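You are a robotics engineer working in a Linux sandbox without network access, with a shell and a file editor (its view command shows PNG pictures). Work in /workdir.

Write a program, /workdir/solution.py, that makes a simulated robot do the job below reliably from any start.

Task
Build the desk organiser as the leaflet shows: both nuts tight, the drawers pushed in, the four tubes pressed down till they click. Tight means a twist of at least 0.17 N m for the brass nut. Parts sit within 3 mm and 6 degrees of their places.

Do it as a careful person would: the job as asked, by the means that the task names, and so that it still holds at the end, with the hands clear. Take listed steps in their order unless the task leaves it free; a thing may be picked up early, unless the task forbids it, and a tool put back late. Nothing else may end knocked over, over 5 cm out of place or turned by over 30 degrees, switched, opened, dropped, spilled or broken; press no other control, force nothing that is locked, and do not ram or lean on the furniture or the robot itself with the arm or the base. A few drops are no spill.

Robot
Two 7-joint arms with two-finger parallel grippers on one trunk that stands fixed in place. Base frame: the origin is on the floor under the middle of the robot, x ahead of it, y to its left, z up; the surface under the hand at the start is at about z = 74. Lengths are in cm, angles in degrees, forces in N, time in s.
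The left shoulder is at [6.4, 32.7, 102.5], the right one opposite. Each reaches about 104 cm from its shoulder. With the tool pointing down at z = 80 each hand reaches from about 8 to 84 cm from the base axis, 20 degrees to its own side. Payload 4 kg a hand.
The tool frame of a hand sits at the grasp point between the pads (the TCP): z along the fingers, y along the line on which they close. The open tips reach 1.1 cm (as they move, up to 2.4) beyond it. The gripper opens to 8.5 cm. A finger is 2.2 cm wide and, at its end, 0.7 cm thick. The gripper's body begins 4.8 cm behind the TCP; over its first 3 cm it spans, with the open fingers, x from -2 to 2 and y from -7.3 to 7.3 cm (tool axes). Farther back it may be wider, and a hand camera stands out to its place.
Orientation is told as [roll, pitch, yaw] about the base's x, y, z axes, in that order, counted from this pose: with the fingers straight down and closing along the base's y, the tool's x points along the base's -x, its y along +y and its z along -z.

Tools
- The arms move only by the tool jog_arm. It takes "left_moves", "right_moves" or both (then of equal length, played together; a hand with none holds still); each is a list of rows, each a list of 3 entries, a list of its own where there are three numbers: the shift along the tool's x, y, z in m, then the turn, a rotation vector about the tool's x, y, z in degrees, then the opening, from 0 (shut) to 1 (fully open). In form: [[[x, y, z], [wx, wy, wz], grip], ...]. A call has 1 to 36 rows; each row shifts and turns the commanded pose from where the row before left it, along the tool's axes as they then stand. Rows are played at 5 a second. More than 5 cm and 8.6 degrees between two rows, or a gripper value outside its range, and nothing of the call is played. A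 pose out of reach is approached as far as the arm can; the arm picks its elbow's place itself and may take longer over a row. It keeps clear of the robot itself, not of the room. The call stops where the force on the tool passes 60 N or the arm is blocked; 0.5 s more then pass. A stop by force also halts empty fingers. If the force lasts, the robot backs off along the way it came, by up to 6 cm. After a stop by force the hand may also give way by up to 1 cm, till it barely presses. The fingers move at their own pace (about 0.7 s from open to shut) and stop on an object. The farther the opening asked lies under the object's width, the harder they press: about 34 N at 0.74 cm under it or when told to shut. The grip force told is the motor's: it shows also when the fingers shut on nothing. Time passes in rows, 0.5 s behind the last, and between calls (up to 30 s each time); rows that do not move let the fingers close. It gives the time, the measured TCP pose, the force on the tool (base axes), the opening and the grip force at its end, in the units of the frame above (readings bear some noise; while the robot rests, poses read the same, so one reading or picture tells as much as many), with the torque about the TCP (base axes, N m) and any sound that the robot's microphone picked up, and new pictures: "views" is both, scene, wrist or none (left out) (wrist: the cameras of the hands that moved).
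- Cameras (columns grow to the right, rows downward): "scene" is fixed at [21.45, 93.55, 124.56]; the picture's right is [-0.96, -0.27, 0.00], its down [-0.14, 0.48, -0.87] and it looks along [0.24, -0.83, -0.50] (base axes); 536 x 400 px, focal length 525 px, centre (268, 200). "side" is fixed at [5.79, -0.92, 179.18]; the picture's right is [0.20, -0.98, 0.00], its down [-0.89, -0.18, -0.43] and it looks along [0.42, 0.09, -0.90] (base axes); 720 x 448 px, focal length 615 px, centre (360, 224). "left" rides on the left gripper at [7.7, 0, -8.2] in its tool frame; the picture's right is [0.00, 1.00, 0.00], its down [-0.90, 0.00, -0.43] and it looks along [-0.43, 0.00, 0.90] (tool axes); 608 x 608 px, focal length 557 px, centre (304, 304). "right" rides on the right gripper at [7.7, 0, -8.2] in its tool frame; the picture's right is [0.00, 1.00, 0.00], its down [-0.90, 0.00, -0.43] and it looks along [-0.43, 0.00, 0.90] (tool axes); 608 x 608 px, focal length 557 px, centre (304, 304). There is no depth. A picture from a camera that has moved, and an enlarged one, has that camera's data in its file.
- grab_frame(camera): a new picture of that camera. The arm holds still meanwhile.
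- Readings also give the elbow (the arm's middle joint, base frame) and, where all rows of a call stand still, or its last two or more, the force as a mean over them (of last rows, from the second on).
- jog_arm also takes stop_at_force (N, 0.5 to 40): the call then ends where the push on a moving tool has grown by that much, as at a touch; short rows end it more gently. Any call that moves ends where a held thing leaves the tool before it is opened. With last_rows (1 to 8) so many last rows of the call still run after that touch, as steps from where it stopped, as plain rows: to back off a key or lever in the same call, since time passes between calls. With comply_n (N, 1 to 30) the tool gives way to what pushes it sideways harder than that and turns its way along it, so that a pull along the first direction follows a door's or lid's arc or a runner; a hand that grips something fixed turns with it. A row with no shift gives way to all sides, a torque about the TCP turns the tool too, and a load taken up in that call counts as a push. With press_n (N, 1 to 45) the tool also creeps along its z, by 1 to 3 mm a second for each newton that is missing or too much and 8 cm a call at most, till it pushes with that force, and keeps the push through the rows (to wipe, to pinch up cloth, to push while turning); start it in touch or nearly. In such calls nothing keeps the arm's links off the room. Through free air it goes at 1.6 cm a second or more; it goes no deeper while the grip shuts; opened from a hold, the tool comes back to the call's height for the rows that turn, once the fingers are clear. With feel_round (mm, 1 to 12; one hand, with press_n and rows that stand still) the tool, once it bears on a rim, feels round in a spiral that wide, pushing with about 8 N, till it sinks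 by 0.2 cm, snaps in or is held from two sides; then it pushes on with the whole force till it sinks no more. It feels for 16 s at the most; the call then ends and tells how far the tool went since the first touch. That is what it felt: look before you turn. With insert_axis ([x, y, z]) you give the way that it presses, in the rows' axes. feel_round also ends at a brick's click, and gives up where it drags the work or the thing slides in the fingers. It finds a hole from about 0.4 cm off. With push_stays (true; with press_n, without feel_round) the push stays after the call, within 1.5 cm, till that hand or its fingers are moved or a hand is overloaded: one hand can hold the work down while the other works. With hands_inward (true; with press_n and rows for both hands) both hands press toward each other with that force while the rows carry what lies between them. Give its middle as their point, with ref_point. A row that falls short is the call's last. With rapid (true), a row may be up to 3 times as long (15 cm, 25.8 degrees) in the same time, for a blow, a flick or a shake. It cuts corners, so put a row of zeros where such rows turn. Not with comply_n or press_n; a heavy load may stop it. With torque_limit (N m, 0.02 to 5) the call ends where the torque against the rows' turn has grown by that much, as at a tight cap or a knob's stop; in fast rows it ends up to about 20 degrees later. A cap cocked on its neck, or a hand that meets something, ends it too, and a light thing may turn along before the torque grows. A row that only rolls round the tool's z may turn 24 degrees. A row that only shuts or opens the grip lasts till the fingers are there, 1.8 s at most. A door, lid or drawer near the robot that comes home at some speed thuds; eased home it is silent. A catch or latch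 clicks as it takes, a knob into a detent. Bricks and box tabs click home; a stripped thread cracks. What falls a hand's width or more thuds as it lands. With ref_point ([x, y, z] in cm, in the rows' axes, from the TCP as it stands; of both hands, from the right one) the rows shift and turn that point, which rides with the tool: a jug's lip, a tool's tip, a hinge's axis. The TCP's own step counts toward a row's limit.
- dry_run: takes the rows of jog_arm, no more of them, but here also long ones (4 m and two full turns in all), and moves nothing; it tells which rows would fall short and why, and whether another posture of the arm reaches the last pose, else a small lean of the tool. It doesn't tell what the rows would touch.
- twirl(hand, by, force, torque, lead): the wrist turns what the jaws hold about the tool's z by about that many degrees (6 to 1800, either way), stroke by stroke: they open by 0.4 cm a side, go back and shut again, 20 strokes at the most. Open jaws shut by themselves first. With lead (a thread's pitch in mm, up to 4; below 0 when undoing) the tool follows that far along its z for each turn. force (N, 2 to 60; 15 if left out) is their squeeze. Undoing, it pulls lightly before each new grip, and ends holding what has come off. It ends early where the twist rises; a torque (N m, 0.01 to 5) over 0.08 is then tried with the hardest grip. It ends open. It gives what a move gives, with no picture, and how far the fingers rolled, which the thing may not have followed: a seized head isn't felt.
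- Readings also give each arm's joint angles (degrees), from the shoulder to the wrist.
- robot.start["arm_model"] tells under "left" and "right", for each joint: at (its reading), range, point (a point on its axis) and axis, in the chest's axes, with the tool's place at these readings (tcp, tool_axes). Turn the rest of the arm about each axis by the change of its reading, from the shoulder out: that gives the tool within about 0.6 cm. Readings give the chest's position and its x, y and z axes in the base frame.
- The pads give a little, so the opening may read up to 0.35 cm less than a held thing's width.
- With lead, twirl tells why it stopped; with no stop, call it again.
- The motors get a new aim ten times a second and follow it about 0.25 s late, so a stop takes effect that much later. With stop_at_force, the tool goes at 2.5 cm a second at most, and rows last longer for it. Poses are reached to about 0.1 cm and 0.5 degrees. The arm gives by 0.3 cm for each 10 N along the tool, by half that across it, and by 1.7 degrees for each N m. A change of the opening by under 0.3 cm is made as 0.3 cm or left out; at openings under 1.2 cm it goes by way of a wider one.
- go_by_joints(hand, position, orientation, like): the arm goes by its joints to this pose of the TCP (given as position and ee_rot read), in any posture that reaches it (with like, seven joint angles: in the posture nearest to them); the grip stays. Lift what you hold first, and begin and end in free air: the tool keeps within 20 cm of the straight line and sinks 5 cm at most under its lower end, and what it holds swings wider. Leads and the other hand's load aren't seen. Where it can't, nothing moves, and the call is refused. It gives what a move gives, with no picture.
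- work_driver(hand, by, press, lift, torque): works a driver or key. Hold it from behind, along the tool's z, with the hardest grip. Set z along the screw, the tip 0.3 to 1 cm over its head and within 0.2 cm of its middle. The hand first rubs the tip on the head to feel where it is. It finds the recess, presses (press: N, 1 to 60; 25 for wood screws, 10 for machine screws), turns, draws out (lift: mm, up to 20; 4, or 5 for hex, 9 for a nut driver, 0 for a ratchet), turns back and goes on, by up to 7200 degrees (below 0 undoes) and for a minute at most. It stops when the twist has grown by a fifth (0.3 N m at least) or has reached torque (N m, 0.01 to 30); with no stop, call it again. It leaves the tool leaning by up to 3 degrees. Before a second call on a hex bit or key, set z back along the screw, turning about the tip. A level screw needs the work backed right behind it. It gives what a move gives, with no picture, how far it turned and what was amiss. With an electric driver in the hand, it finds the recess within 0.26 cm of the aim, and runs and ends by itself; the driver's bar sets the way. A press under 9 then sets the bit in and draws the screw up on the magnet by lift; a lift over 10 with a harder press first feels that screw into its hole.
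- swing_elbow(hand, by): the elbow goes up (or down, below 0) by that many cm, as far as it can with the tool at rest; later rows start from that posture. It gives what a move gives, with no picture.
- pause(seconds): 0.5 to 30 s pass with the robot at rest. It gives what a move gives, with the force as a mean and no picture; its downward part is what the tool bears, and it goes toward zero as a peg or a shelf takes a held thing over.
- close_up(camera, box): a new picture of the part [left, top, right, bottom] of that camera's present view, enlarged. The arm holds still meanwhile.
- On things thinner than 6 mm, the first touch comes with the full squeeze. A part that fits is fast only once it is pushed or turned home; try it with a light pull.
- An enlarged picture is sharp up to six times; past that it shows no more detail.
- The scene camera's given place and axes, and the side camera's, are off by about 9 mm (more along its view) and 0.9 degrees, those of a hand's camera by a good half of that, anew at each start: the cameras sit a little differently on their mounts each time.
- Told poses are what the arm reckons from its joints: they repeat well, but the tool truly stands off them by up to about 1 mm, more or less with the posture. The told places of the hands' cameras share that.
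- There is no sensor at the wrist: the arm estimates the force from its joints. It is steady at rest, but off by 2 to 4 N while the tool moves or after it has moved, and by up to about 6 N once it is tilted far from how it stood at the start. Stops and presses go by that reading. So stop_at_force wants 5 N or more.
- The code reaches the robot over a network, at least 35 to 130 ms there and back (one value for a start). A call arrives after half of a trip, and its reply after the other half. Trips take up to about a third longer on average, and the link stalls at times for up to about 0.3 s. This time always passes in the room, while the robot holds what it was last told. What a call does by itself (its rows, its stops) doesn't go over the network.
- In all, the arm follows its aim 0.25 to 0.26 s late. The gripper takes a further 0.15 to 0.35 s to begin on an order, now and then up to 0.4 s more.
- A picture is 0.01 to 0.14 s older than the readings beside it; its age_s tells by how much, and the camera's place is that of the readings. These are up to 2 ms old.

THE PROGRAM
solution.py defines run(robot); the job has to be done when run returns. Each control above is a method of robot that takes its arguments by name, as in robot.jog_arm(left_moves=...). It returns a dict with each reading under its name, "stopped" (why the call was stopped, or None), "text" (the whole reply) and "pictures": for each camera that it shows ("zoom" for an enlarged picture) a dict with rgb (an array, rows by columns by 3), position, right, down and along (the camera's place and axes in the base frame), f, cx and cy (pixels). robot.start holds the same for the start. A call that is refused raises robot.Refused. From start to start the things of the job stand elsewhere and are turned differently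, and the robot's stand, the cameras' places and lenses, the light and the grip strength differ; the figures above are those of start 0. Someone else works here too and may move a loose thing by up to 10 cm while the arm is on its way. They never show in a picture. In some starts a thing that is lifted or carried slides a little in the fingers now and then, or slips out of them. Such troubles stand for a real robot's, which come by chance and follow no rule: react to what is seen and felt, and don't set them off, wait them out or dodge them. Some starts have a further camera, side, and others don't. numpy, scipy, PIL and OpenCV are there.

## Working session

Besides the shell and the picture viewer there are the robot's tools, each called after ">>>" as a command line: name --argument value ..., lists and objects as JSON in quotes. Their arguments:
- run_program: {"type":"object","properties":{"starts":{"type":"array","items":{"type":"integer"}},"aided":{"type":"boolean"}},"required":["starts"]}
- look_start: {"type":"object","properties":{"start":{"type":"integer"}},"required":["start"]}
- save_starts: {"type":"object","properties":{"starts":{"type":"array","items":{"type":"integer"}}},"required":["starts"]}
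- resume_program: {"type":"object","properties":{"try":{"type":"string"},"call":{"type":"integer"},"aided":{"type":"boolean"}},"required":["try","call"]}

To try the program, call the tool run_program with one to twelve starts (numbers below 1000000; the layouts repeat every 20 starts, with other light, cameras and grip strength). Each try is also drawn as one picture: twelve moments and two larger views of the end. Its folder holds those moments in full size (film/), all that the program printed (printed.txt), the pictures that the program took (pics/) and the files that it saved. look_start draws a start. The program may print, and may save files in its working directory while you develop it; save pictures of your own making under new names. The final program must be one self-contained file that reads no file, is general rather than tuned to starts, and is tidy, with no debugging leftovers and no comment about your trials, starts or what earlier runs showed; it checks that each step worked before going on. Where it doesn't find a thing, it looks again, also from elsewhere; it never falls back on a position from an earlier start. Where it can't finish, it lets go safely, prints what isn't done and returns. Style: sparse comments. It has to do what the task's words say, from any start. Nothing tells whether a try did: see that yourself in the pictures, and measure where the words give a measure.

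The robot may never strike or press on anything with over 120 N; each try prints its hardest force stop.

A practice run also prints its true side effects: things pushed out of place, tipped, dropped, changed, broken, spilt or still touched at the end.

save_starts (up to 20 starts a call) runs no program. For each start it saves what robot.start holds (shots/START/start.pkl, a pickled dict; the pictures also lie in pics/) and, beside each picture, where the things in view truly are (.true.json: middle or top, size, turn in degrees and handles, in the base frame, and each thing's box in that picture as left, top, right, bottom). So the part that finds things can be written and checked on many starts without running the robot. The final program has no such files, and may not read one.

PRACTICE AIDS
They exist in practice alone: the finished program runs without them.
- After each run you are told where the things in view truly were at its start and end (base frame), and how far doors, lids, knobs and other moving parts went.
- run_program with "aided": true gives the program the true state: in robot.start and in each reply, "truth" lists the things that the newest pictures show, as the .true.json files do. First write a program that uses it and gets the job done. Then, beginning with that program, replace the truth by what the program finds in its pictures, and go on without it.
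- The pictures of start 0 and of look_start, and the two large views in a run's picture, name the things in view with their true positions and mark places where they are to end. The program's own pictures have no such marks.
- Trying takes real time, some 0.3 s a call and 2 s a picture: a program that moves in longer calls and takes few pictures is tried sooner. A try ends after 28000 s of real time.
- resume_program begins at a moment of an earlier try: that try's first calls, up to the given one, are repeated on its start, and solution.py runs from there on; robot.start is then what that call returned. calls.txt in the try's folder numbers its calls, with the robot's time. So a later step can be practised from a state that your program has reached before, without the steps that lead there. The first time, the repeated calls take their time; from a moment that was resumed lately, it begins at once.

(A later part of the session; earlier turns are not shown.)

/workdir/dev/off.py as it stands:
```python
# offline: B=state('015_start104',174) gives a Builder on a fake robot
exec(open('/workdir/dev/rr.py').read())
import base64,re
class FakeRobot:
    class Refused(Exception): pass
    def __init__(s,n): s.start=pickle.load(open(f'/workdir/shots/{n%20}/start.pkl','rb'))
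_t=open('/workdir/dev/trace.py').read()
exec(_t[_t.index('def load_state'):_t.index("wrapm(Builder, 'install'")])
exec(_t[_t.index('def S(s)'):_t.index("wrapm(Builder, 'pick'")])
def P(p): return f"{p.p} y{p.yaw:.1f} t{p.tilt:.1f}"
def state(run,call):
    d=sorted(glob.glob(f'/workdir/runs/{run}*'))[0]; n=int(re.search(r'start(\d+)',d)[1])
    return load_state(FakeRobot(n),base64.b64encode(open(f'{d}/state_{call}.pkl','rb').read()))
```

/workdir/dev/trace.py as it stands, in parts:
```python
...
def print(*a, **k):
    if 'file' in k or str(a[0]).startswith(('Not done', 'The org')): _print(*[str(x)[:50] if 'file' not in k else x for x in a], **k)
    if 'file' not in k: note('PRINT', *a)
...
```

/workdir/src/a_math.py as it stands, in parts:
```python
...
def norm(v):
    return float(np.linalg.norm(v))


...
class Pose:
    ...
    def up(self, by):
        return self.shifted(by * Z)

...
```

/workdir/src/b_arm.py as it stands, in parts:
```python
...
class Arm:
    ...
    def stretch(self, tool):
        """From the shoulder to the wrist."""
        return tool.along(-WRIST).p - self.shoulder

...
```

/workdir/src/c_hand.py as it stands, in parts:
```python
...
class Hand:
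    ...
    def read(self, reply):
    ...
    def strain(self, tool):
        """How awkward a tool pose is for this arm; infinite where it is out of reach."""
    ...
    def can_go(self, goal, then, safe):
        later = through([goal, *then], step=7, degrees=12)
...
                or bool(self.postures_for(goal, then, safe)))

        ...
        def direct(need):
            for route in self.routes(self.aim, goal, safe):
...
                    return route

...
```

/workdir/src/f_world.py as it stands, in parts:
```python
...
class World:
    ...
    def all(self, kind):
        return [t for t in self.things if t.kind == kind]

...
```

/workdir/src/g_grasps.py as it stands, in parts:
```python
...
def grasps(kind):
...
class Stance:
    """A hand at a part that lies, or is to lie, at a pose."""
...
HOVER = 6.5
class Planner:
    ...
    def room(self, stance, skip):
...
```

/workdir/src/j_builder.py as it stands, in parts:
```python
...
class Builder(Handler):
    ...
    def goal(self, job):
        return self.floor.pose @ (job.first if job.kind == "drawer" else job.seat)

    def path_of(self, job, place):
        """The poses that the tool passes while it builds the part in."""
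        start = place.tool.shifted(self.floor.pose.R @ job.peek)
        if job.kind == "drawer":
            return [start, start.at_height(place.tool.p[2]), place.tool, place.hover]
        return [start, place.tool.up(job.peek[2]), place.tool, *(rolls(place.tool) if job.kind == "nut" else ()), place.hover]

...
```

```bash
cd /workdir && cat > tmp/t4.py <<'E'
exec(open('dev/off.py').read())
B=state('020_start128',201); h=B.left; a=h.arm
job=[j for j in B.jobs if j.name=='right nut'][0]
t=[t for t in B.world.all('nut') if not t.seat][0]; print(P(t.pose))
picks=B.planner.picks(t); print(len(picks))
g=B.goal(job)
for gr in grasps('nut')[:4]:
    for hand in B.hands:
        s=Stance(hand,gr,g,0); print(hand.side,hand.strain(s.tool),hand.strain(s.hover),norm(hand.arm.stretch(s.tool)),norm(hand.arm.stretch(s.hover)),B.planner.room(s,[t]))
pairs=B.planner.direct(t,picks,[g]); print(len(pairs))
for pick,place in pairs[:3]:
    later=[pick.tool, pick.tool.up(HOVER), *B.path_of(job, place)]
    print([pick.hand.can_go(pick.hover,later[:k],92) for k in range(1,len(later)+1)])
E
python tmp/t4.py
```

```text
[52.06 41.99 75.29] y0.0 t0.0
42
left 1.7775288452694162 1.965135590046581 72.33286359484661 72.60030120646061 0.5759999313347283
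right inf 1.9756016983679219 72.96484627596206 72.59591759793453 0.5759999313347283
left 2.677402185896937 2.864556316653357 72.33286359484661 72.60030120646061 0.5759999313347283
right inf 2.8743553919611933 72.96484627596206 72.59591759793453 0.5759999313347283
left 1.7475797170426308 1.9640673614035118 72.28774508364499 72.59963799226657 0.2959999313351273
right inf 1.974065754560683 72.92021871942262 72.59509214545079 0.2959999313351273
left 2.647453057670151 2.8635439516770544 72.28774508364499 72.59963799226657 0.2959999313351273
right inf 2.8729076011350387 72.92021871942262 72.59509214545079 0.2959999313351273
36
[True, True, True, True, True, True, True, True, True, True]
[True, True, True, True, True, True, True, True, True, True]
[True, True, True, True, True, True, True, True, True, True]
```

```bash
cd /workdir && wc -l src/*.py && cat src/a_math.py src/b_arm.py src/c_hand.py
```

```text
   138 src/a_math.py
    83 src/b_arm.py
   214 src/c_hand.py
   244 src/d_parts.py
   328 src/e_vision.py
   223 src/f_world.py
   163 src/g_grasps.py
   192 src/h_eyes.py
   174 src/i_handling.py
   405 src/j_builder.py
  2164 total
"""Builds the desk organiser from its leaflet with two arms and their hand cameras."""
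import contextlib
import copy
import functools
import itertools
import re

import cv2
import numpy as np
from scipy.optimize import least_squares
from scipy.spatial.transform import Rotation

X, Y, Z = np.eye(3)
DOWN = np.diag([-1.0, 1.0, -1.0])


class Trouble(Exception):
    """A step did not work."""


class Dropped(Trouble):
    """A part has left the fingers."""


class Blocked(Trouble):
    """No hand gets at a part."""


class Lost(Trouble):
    """The organiser has moved."""


def vec(*values):
    return np.array(values, float)


def norm(v):
    return float(np.linalg.norm(v))


def unit(v):
    return v / (np.linalg.norm(v, axis=-1, keepdims=True) + 1e-12)


def turn(axis, degrees=1.0):
    return cv2.Rodrigues(np.radians(degrees) * np.asarray(axis, float))[0]


def turn_of(R):
    return Rotation.from_matrix(R).as_rotvec(degrees=True)


def wrap(degrees, period=360.0):
    return (degrees + period / 2) % period - period / 2


def heading(v):
    return float(np.degrees(np.arctan2(v[1], v[0])))


def angle(a, b):
    return float(np.degrees(np.arccos(np.clip(unit(a) @ unit(b), -1, 1))))


def aligning(a, b):
    """The least turn that takes direction a to direction b."""
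    return turn(unit(np.cross(a, b)), angle(a, b))


class Pose:
    """A rigid frame: place p (cm) and axes R."""

    def __init__(self, p=(0, 0, 0), R=None):
        self.p = np.array(p, float)
        self.R = np.eye(3) if R is None else np.array(R, float)

    def __matmul__(self, other):
        if isinstance(other, Pose):
            return Pose(self.R @ other.p + self.p, self.R @ other.R)
        return np.asarray(other, float) @ self.R.T + self.p

    @property
    def inv(self):
        return Pose(-self.R.T @ self.p, self.R.T)

    @property
    def yaw(self):
        return heading(self.R[:, 0])

    @property
    def tilt(self):
        return angle(self.R[:, 2], Z)

    def shifted(self, by):
        return Pose(self.p + by, self.R)

    def up(self, by):
        return self.shifted(by * Z)

    def at_height(self, z):
        return self.up(z - self.p[2])

    def along(self, by):
        return self.shifted(by * self.R[:, 2])

    def nudged(self, d):
        """Shifted (cm) and turned (degrees) along its own axes."""
        return self @ Pose(d[:3], turn(d[3:]))

    def offset(self, other):
        d = self.inv @ other
        return np.r_[d.p, turn_of(d.R)]

    def gap(self, other):
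        d = self.offset(other)
        return norm(d[:3]), norm(d[3:])


def flat(x, y, z, yaw=0.0):
    return Pose((x, y, z), turn(Z, yaw))


def tool_pose(p, yaw=0.0, pitch=0.0):
    return Pose(p, turn(Z, yaw) @ turn(Y, pitch) @ DOWN)


def between(a, b, laps=0, step=4.5, degrees=8.0):
    """Even steps from a to b; laps adds whole turns about the vertical."""
    quat = Rotation.from_matrix(b.R @ a.R.T).as_quat()
    spin = wrap(2 * np.degrees(np.arctan2(quat[2], quat[3]))) + 360 * laps
    lean = turn_of(turn(Z, -spin) @ b.R @ a.R.T)
    n = int(np.ceil(max(norm(b.p - a.p) / step, np.hypot(spin, norm(lean)) / degrees, 1e-6)))
    return [Pose(a.p + t * (b.p - a.p), turn(Z, t * spin) @ turn(lean, t) @ a.R)
            for t in np.arange(1, n + 1) / n]


def through(poses, **limits):
    return [p for a, b in zip(poses, poses[1:]) for p in between(a, b, **limits)]


ELBOW_FLOOR, WRIST = 100.0, 31.0


class Arm:
    """Kinematics of one arm, from the model that the robot gives."""

    def __init__(self, model, chest):
        self.zero = np.array(model["at"], float)
        self.low, self.high = np.array(model["range"], float).T
        self.points = chest @ np.array(model["point"], float)
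        self.axes = unit(np.array(model["axis"], float) @ chest.R.T)
        self.tool = chest @ Pose(model["tcp"], Rotation.from_matrix(np.array(model["tool_axes"]).T).as_matrix())
        self.shoulder = self.points[1]

    def stretch(self, tool):
        """From the shoulder to the wrist."""
        return tool.along(-WRIST).p - self.shoulder

    def forward(self, q):
        R, t = np.eye(3), np.zeros(3)
        points, axes = np.empty((7, 3)), np.empty((7, 3))
        for i, (point, axis, d) in enumerate(zip(self.points, self.axes, q - self.zero)):
            points[i], axes[i] = R @ point + t, R @ axis
            R = R @ turn(axis, d)
            t = points[i] - R @ point
        return Pose(R @ self.tool.p + t, R @ self.tool.R), points, axes

    def margin(self, q):
        room = np.minimum(q - self.low, self.high - q)
        return float(min(room.min(), room[3] if q[3] > 70 else room[3] - 14))

    def solve(self, q, goal, rounds=8, relax=2.0):
        """Joint angles near q that reach the goal, drifting off the limits; None if there are none."""
        q = np.array(q, float)
        for k in range(rounds):
            pose, points, axes = self.forward(q)
            error = np.r_[(goal.p - pose.p) / 30, cv2.Rodrigues(goal.R @ pose.R.T)[0].ravel()]
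            size = norm(error)
            if size < 2e-3 and k:
                return q
            J = np.vstack([np.cross(axes, pose.p - points).T / 30, axes.T])
            push = (np.exp((self.low - q) / 15) - np.exp((q - self.high) / 15)) * 4
            push[1] -= np.sign(q[1]) * np.clip((abs(q[1]) - 55) / 60, 0, 1)
            push = np.radians(np.clip(push, -1, 1) * relax) * (k < rounds - 4 and (k == 0 or size > 0.02))
            free = np.ones(7)
            for _ in range(3):
                A = J * free
                inverse = A.T @ np.linalg.inv(A @ A.T + 1e-4 * np.eye(6))
                dq = np.degrees(push * free + inverse @ (error * min(1, 0.5 / (size + 1e-9)) - A @ push))
                stuck = ((q <= self.low) & (dq < 0)) | ((q >= self.high) & (dq > 0))
                if not stuck.any():
                    break
                free[stuck] = 0
            q = np.clip(q + dq * min(1, 30 / (abs(dq).max() + 1e-9)), self.low, self.high)
        return None

    def follow(self, q, poses):
        """The least room to a joint limit along the poses; negative if they can't be followed."""
        room = 90.0
        for pose in poses:
            nxt = self.solve(q, pose)
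            if nxt is None or abs(nxt - q).max() > 35 or self.forward(nxt)[1][3][2] < ELBOW_FLOOR:
                return -1.0
            q = nxt
            room = min(room, self.margin(q))
        return room

    def postures(self, goal):
        """Different joint solutions for a pose, with the elbow up."""
        bearing = np.sign(self.axes[0][2]) * heading(self.stretch(goal))
        found = []
        for swing, flip, wrist, roll in itertools.product((0, -55, 55), (1, -1), (1, -1), (-90, 90)):
            q = vec(bearing - swing * 0.6, 35, swing, 85, -swing * 0.4, 75, roll)
            if flip < 0:
                q[:3] = q[0] + 180, -q[1], q[2] + 180
            if wrist < 0:
                q[4:6] = q[4] + 180, -q[5]
            q = self.solve(np.clip(wrap(q), self.low + 3, self.high - 3), goal, rounds=30, relax=4.0)
            if q is not None and all(abs(q - other).max() > 20 for other in found):
                found.append(q)
        return [q for q in found if self.forward(q)[1][3][2] > ELBOW_FLOOR + 8]


FULL_OPENING, REACH = 8.5, 72.6
CAMERA = Pose((7.7, 0, -8.2), turn(Y, -25.4) @ turn(Z, 90))


def view_pose(target, distance, yaw=0.0, pitch=0.0):
    """The tool pose from which the hand's camera looks at the target."""
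    R = tool_pose((0, 0, 0), yaw, pitch).R
    return Pose(target - R @ (distance * CAMERA.R[:, 2] + CAMERA.p), R)


class Hand:
    """One arm with its gripper and camera; keeps the commanded pose, since the rows are steps from it."""

    def __init__(self, robot, side):
        self.robot, self.side = robot, side
        self.sign = 1 if side == "left" else -1
        start = robot.start
        self.arm = Arm(start["arm_model"][side], Pose(start["chest position"], np.array(start["chest axes"]).T))
        self.load, self.held, self.grasp = None, None, None
        self.mount, self.white, self.clicks, self.shunned = CAMERA, None, 0, []
        self.read(start)
        self.aim, self.readings, self.opening = self.pose, 1, self.width

    def read(self, reply):
        def get(key):
            return np.array(reply[f"{self.side}_{key}"], float)

        self.clicks += bool(re.search("heard:.*(snap|click)", reply.get("text", "")))
        self.pose = Pose(get("position"), Rotation.from_euler("xyz", get("ee_rot"), degrees=True).as_matrix() @ DOWN)
        self.q, self.force = get("joint angles"), get("force")
        self.width, self.finger_force = float(get("width")), float(get("finger_force"))
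        if self.load and self.width < min(self.grasp.width, 2.0) / 2:
            self.reckon(afresh=True)
            raise Dropped(f"the {self.load.kind} slipped out of the fingers")
        return reply

    def reckon(self, afresh=False):
        """The arm comes to rest a little off its commanded pose; the running mean of the readings tells that pose."""
        self.readings = 1 if afresh else min(self.readings + 1, 4)
        self.aim = self.aim.nudged(self.aim.offset(self.pose) / self.readings)

    def look(self):
        picture = self.robot.grab_frame(camera=self.side)["pictures"][self.side]
        return View(picture, self.pose.p, self.mount, self.width, self.white)

    def call(self, control, **arguments):
        """A control that moves the hand by itself."""
        reply = self.read(getattr(self.robot, control)(hand=self.side, **arguments))
        self.reckon(afresh=True)
        return reply

    def rows(self, poses):
        grip = float(np.clip(self.opening / FULL_OPENING, 0, 1))
        steps = [a.offset(b) for a, b in zip([self.aim] + poses, poses)]
        return [[(d[:3] / 100).tolist(), d[3:].tolist(), grip] for d in steps]

    def play(self, poses, **options):
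        """Plays the poses as rows; tells whether they ran without a stop."""
        for i in range(0, len(poses), 36):
            part = poses[i:i + 36]
            reply = self.read(self.robot.jog_arm(**{self.side + "_moves": self.rows(part)}, **options))
            if reply["stopped"] or (i + 36 < len(poses) and self.pose.gap(part[-1])[0] > 2.0):
                self.reckon(afresh=True)
                return False
            self.aim = part[-1]
        return True

    def travel(self, poses):
        """Plays poses through free air and makes sure of the last."""
        poses = [self.eased(p) for p in poses]
        for _ in range(2):
            ran = self.play(poses)
            shift, twist = self.pose.gap(poses[-1])
            self.reckon(afresh=not ran or shift > 0.3 or twist > 1.2)
            if not ran or (shift < 0.35 and twist < 1.5):
                break
            poses = between(self.aim, poses[-1], step=2) + poses[-1:]
        if not ran or shift > 1.0 or twist > 3.0:
            raise Trouble(f"the {self.side} hand was stopped on its way")

    def move(self, *goals, step=3.0):
        self.travel(through([self.aim, *goals], step=step))

    def touch(self, goal, force, step=0.2):
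        """Moves toward the goal till it meets that force, and lets up where it has not got there."""
        way = unit(goal.p - self.aim.p)
        ran = self.play(between(self.aim, goal, step=step), stop_at_force=force)
        got = goal.shifted(way * ((self.pose.p - goal.p) @ way))
        if not ran:
            self.aim = got
        elif norm(got.p - goal.p) > 0.4:
            self.play(between(goal, got))

    def wiggle(self, radius, depth):
        """Circles on the spot while it bears down, so that a chamfer finds its hole."""
        middle = self.aim.up(-depth)
        ring = [Pose(middle.p + radius * turn(Z, a) @ X, turn(Z, 3 * radius * np.sin(np.radians(1.5 * a))) @ middle.R)
                for a in range(0, 720, 30)]
        self.play([middle, *ring, middle])

    def settle(self, goal, points=(0, 0, 0), way=Z):
        """In free air: steps up to the goal again till these points of the tool are in line with their places."""
        for _ in range(8):
            self.play(between(self.aim, goal.up(0.4).nudged([0, 0, 0, 0, 0, 1.2])) + [goal, goal])
            self.reckon()
            if abs(np.cross(self.pose @ points - goal @ points, way)).max() < 0.05:
                break

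    def set_opening(self, opening):
        if abs(opening - self.opening) > 0.05:
            self.opening = opening
            self.play([self.aim])

    def strain(self, tool):
        """How awkward a tool pose is for this arm; infinite where it is out of reach."""
        stretch, tilt = norm(self.arm.stretch(tool)), angle(tool.R[:, 2], -Z)
        other_shoulder = norm((tool.along(-WRIST).p - self.arm.shoulder * (1, -1, 1))[:2])
        if not 27 < stretch < REACH + 0.05 or tilt > 63 or other_shoulder < 20:
            return np.inf
        return ((tilt / 30) ** 2 + 0.45 * (1 + tool.R[0, 0]) + (max(stretch - 67, 0) / 4) ** 2
                + (max(36 - stretch, 0) / 6) ** 2 + 0.01 * max(-self.sign * tool.p[1], 0)
                + sum(5 for p in self.shunned if norm(p.p - tool.p) < 9 and p.gap(tool)[1] < 10))

    def eased(self, tool, pivot=None, limit=REACH):
        """The pose, leaned about the pivot or the TCP till the arm reaches it."""
        pivot = tool.p if pivot is None else pivot
        for _ in range(12):
            stretch = self.arm.stretch(tool)
            if norm(stretch) < limit + 0.04:
                break
            R = turn(unit(np.cross(stretch, Z)), min(1.9 * (norm(stretch) - limit), 4))
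            tool = Pose(pivot + R @ (tool.p - pivot), R @ tool.R)
        return tool

    def room_along(self, q, poses):
        return self.arm.follow(q, map(self.eased, poses))

    def reaches(self, poses):
        few = [self.eased(p) for p in poses[::-1][::len(poses) // 34 + 1][::-1]]
        try:
            return "fall short" not in self.robot.dry_run(**{self.side + "_moves": self.rows(few)})["text"]
        except self.robot.Refused:
            return True

    @staticmethod
    def routes(start, goal, safe):
        lift, over = (p.at_height(max(p.p[2], safe)) for p in (start, goal))
        for laps in (0, 1, -1):
            across = between(lift, over, laps)
            if laps == 0 or len(across) <= 42:
                yield between(start, lift) + across + between(over, goal, step=2.5)

    def station(self, R):
        """A pose in free air on the arm's own side."""
        return Pose(vec(40, 26 * self.sign, 108) + 12 * R[:, 2] * (1, 1, 0), R)

    def postures_for(self, goal, then, safe):
        """Postures at the station from which the goal and the poses after it can be reached, best first."""
        station = self.station(goal.R)
        path = through([station, goal.at_height(max(goal.p[2], safe)), goal, *then], step=7, degrees=12)
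        outward = self.sign * unit(np.cross(Z, self.arm.stretch(station)))
        scored = []
        for q in self.arm.postures(station):
            swing = outward @ (self.arm.forward(q)[1][3] - self.arm.shoulder)
            room = min(self.room_along(q, path), self.arm.margin(q)) if swing > -5 else -1
            if room >= 0:
                scored.append((min(room, 30) - 0.4 * abs(swing - 12) - 0.02 * abs(q - self.q).max(), room, q))
        return [s[1:] for s in sorted(scored, key=lambda s: -s[0])]

    def can_go(self, goal, then, safe):
        later = through([goal, *then], step=7, degrees=12)
        return (any(self.room_along(self.q, route + later) >= 0 for route in self.routes(self.aim, goal, safe))
                or bool(self.postures_for(goal, then, safe)))

    def route(self, goal, then, safe):
        """A way to the goal, if need be after a change of posture, that leaves the poses after it in reach."""
        later = through([goal, *then], step=7, degrees=12)

        def direct(need):
            for route in self.routes(self.aim, goal, safe):
                if self.room_along(self.q, route + later) >= need and self.reaches(route + later):
                    return route

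        route, postures = direct(0 if self.load else 5), None
        for need in (5, 0):
            if not route and not need:
                route = direct(0)
            if not route and postures is None:
                postures = self.postures_for(goal, then, safe)
            for q in [q for room, q in postures if (room >= 5) == bool(need)][:3] if not route else ():
                if not route and self.change_posture(self.station(goal.R), q):
                    route = direct(0)
        return route

    def go(self, goal, then=(), safe=100.0):
        """Travels to the goal, no lower than safe on the way across."""
        route = self.route(goal, then, safe) or (len(then) > 2 and self.route(goal, then[:2], safe))
        if not route:
            self.shunned.append(goal)
            raise Trouble(f"the {self.side} hand does not reach {np.round(goal.p)}")
        self.travel(route + [goal])

    def change_posture(self, goal, q):
        lift = self.aim.at_height(max(self.aim.p[2], 100.0))
        if norm(self.aim.p - self.station(lift.R).p) > 1:
            self.move(lift, self.station(lift.R))
        rpy = Rotation.from_matrix(goal.R @ DOWN).as_euler("xyz", degrees=True)
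        try:
            self.call("go_by_joints", position=goal.p.tolist(), orientation=rpy.tolist(), like=q.tolist())
        except self.robot.Refused:
            return False
        return self.pose.gap(goal)[0] < 2
```

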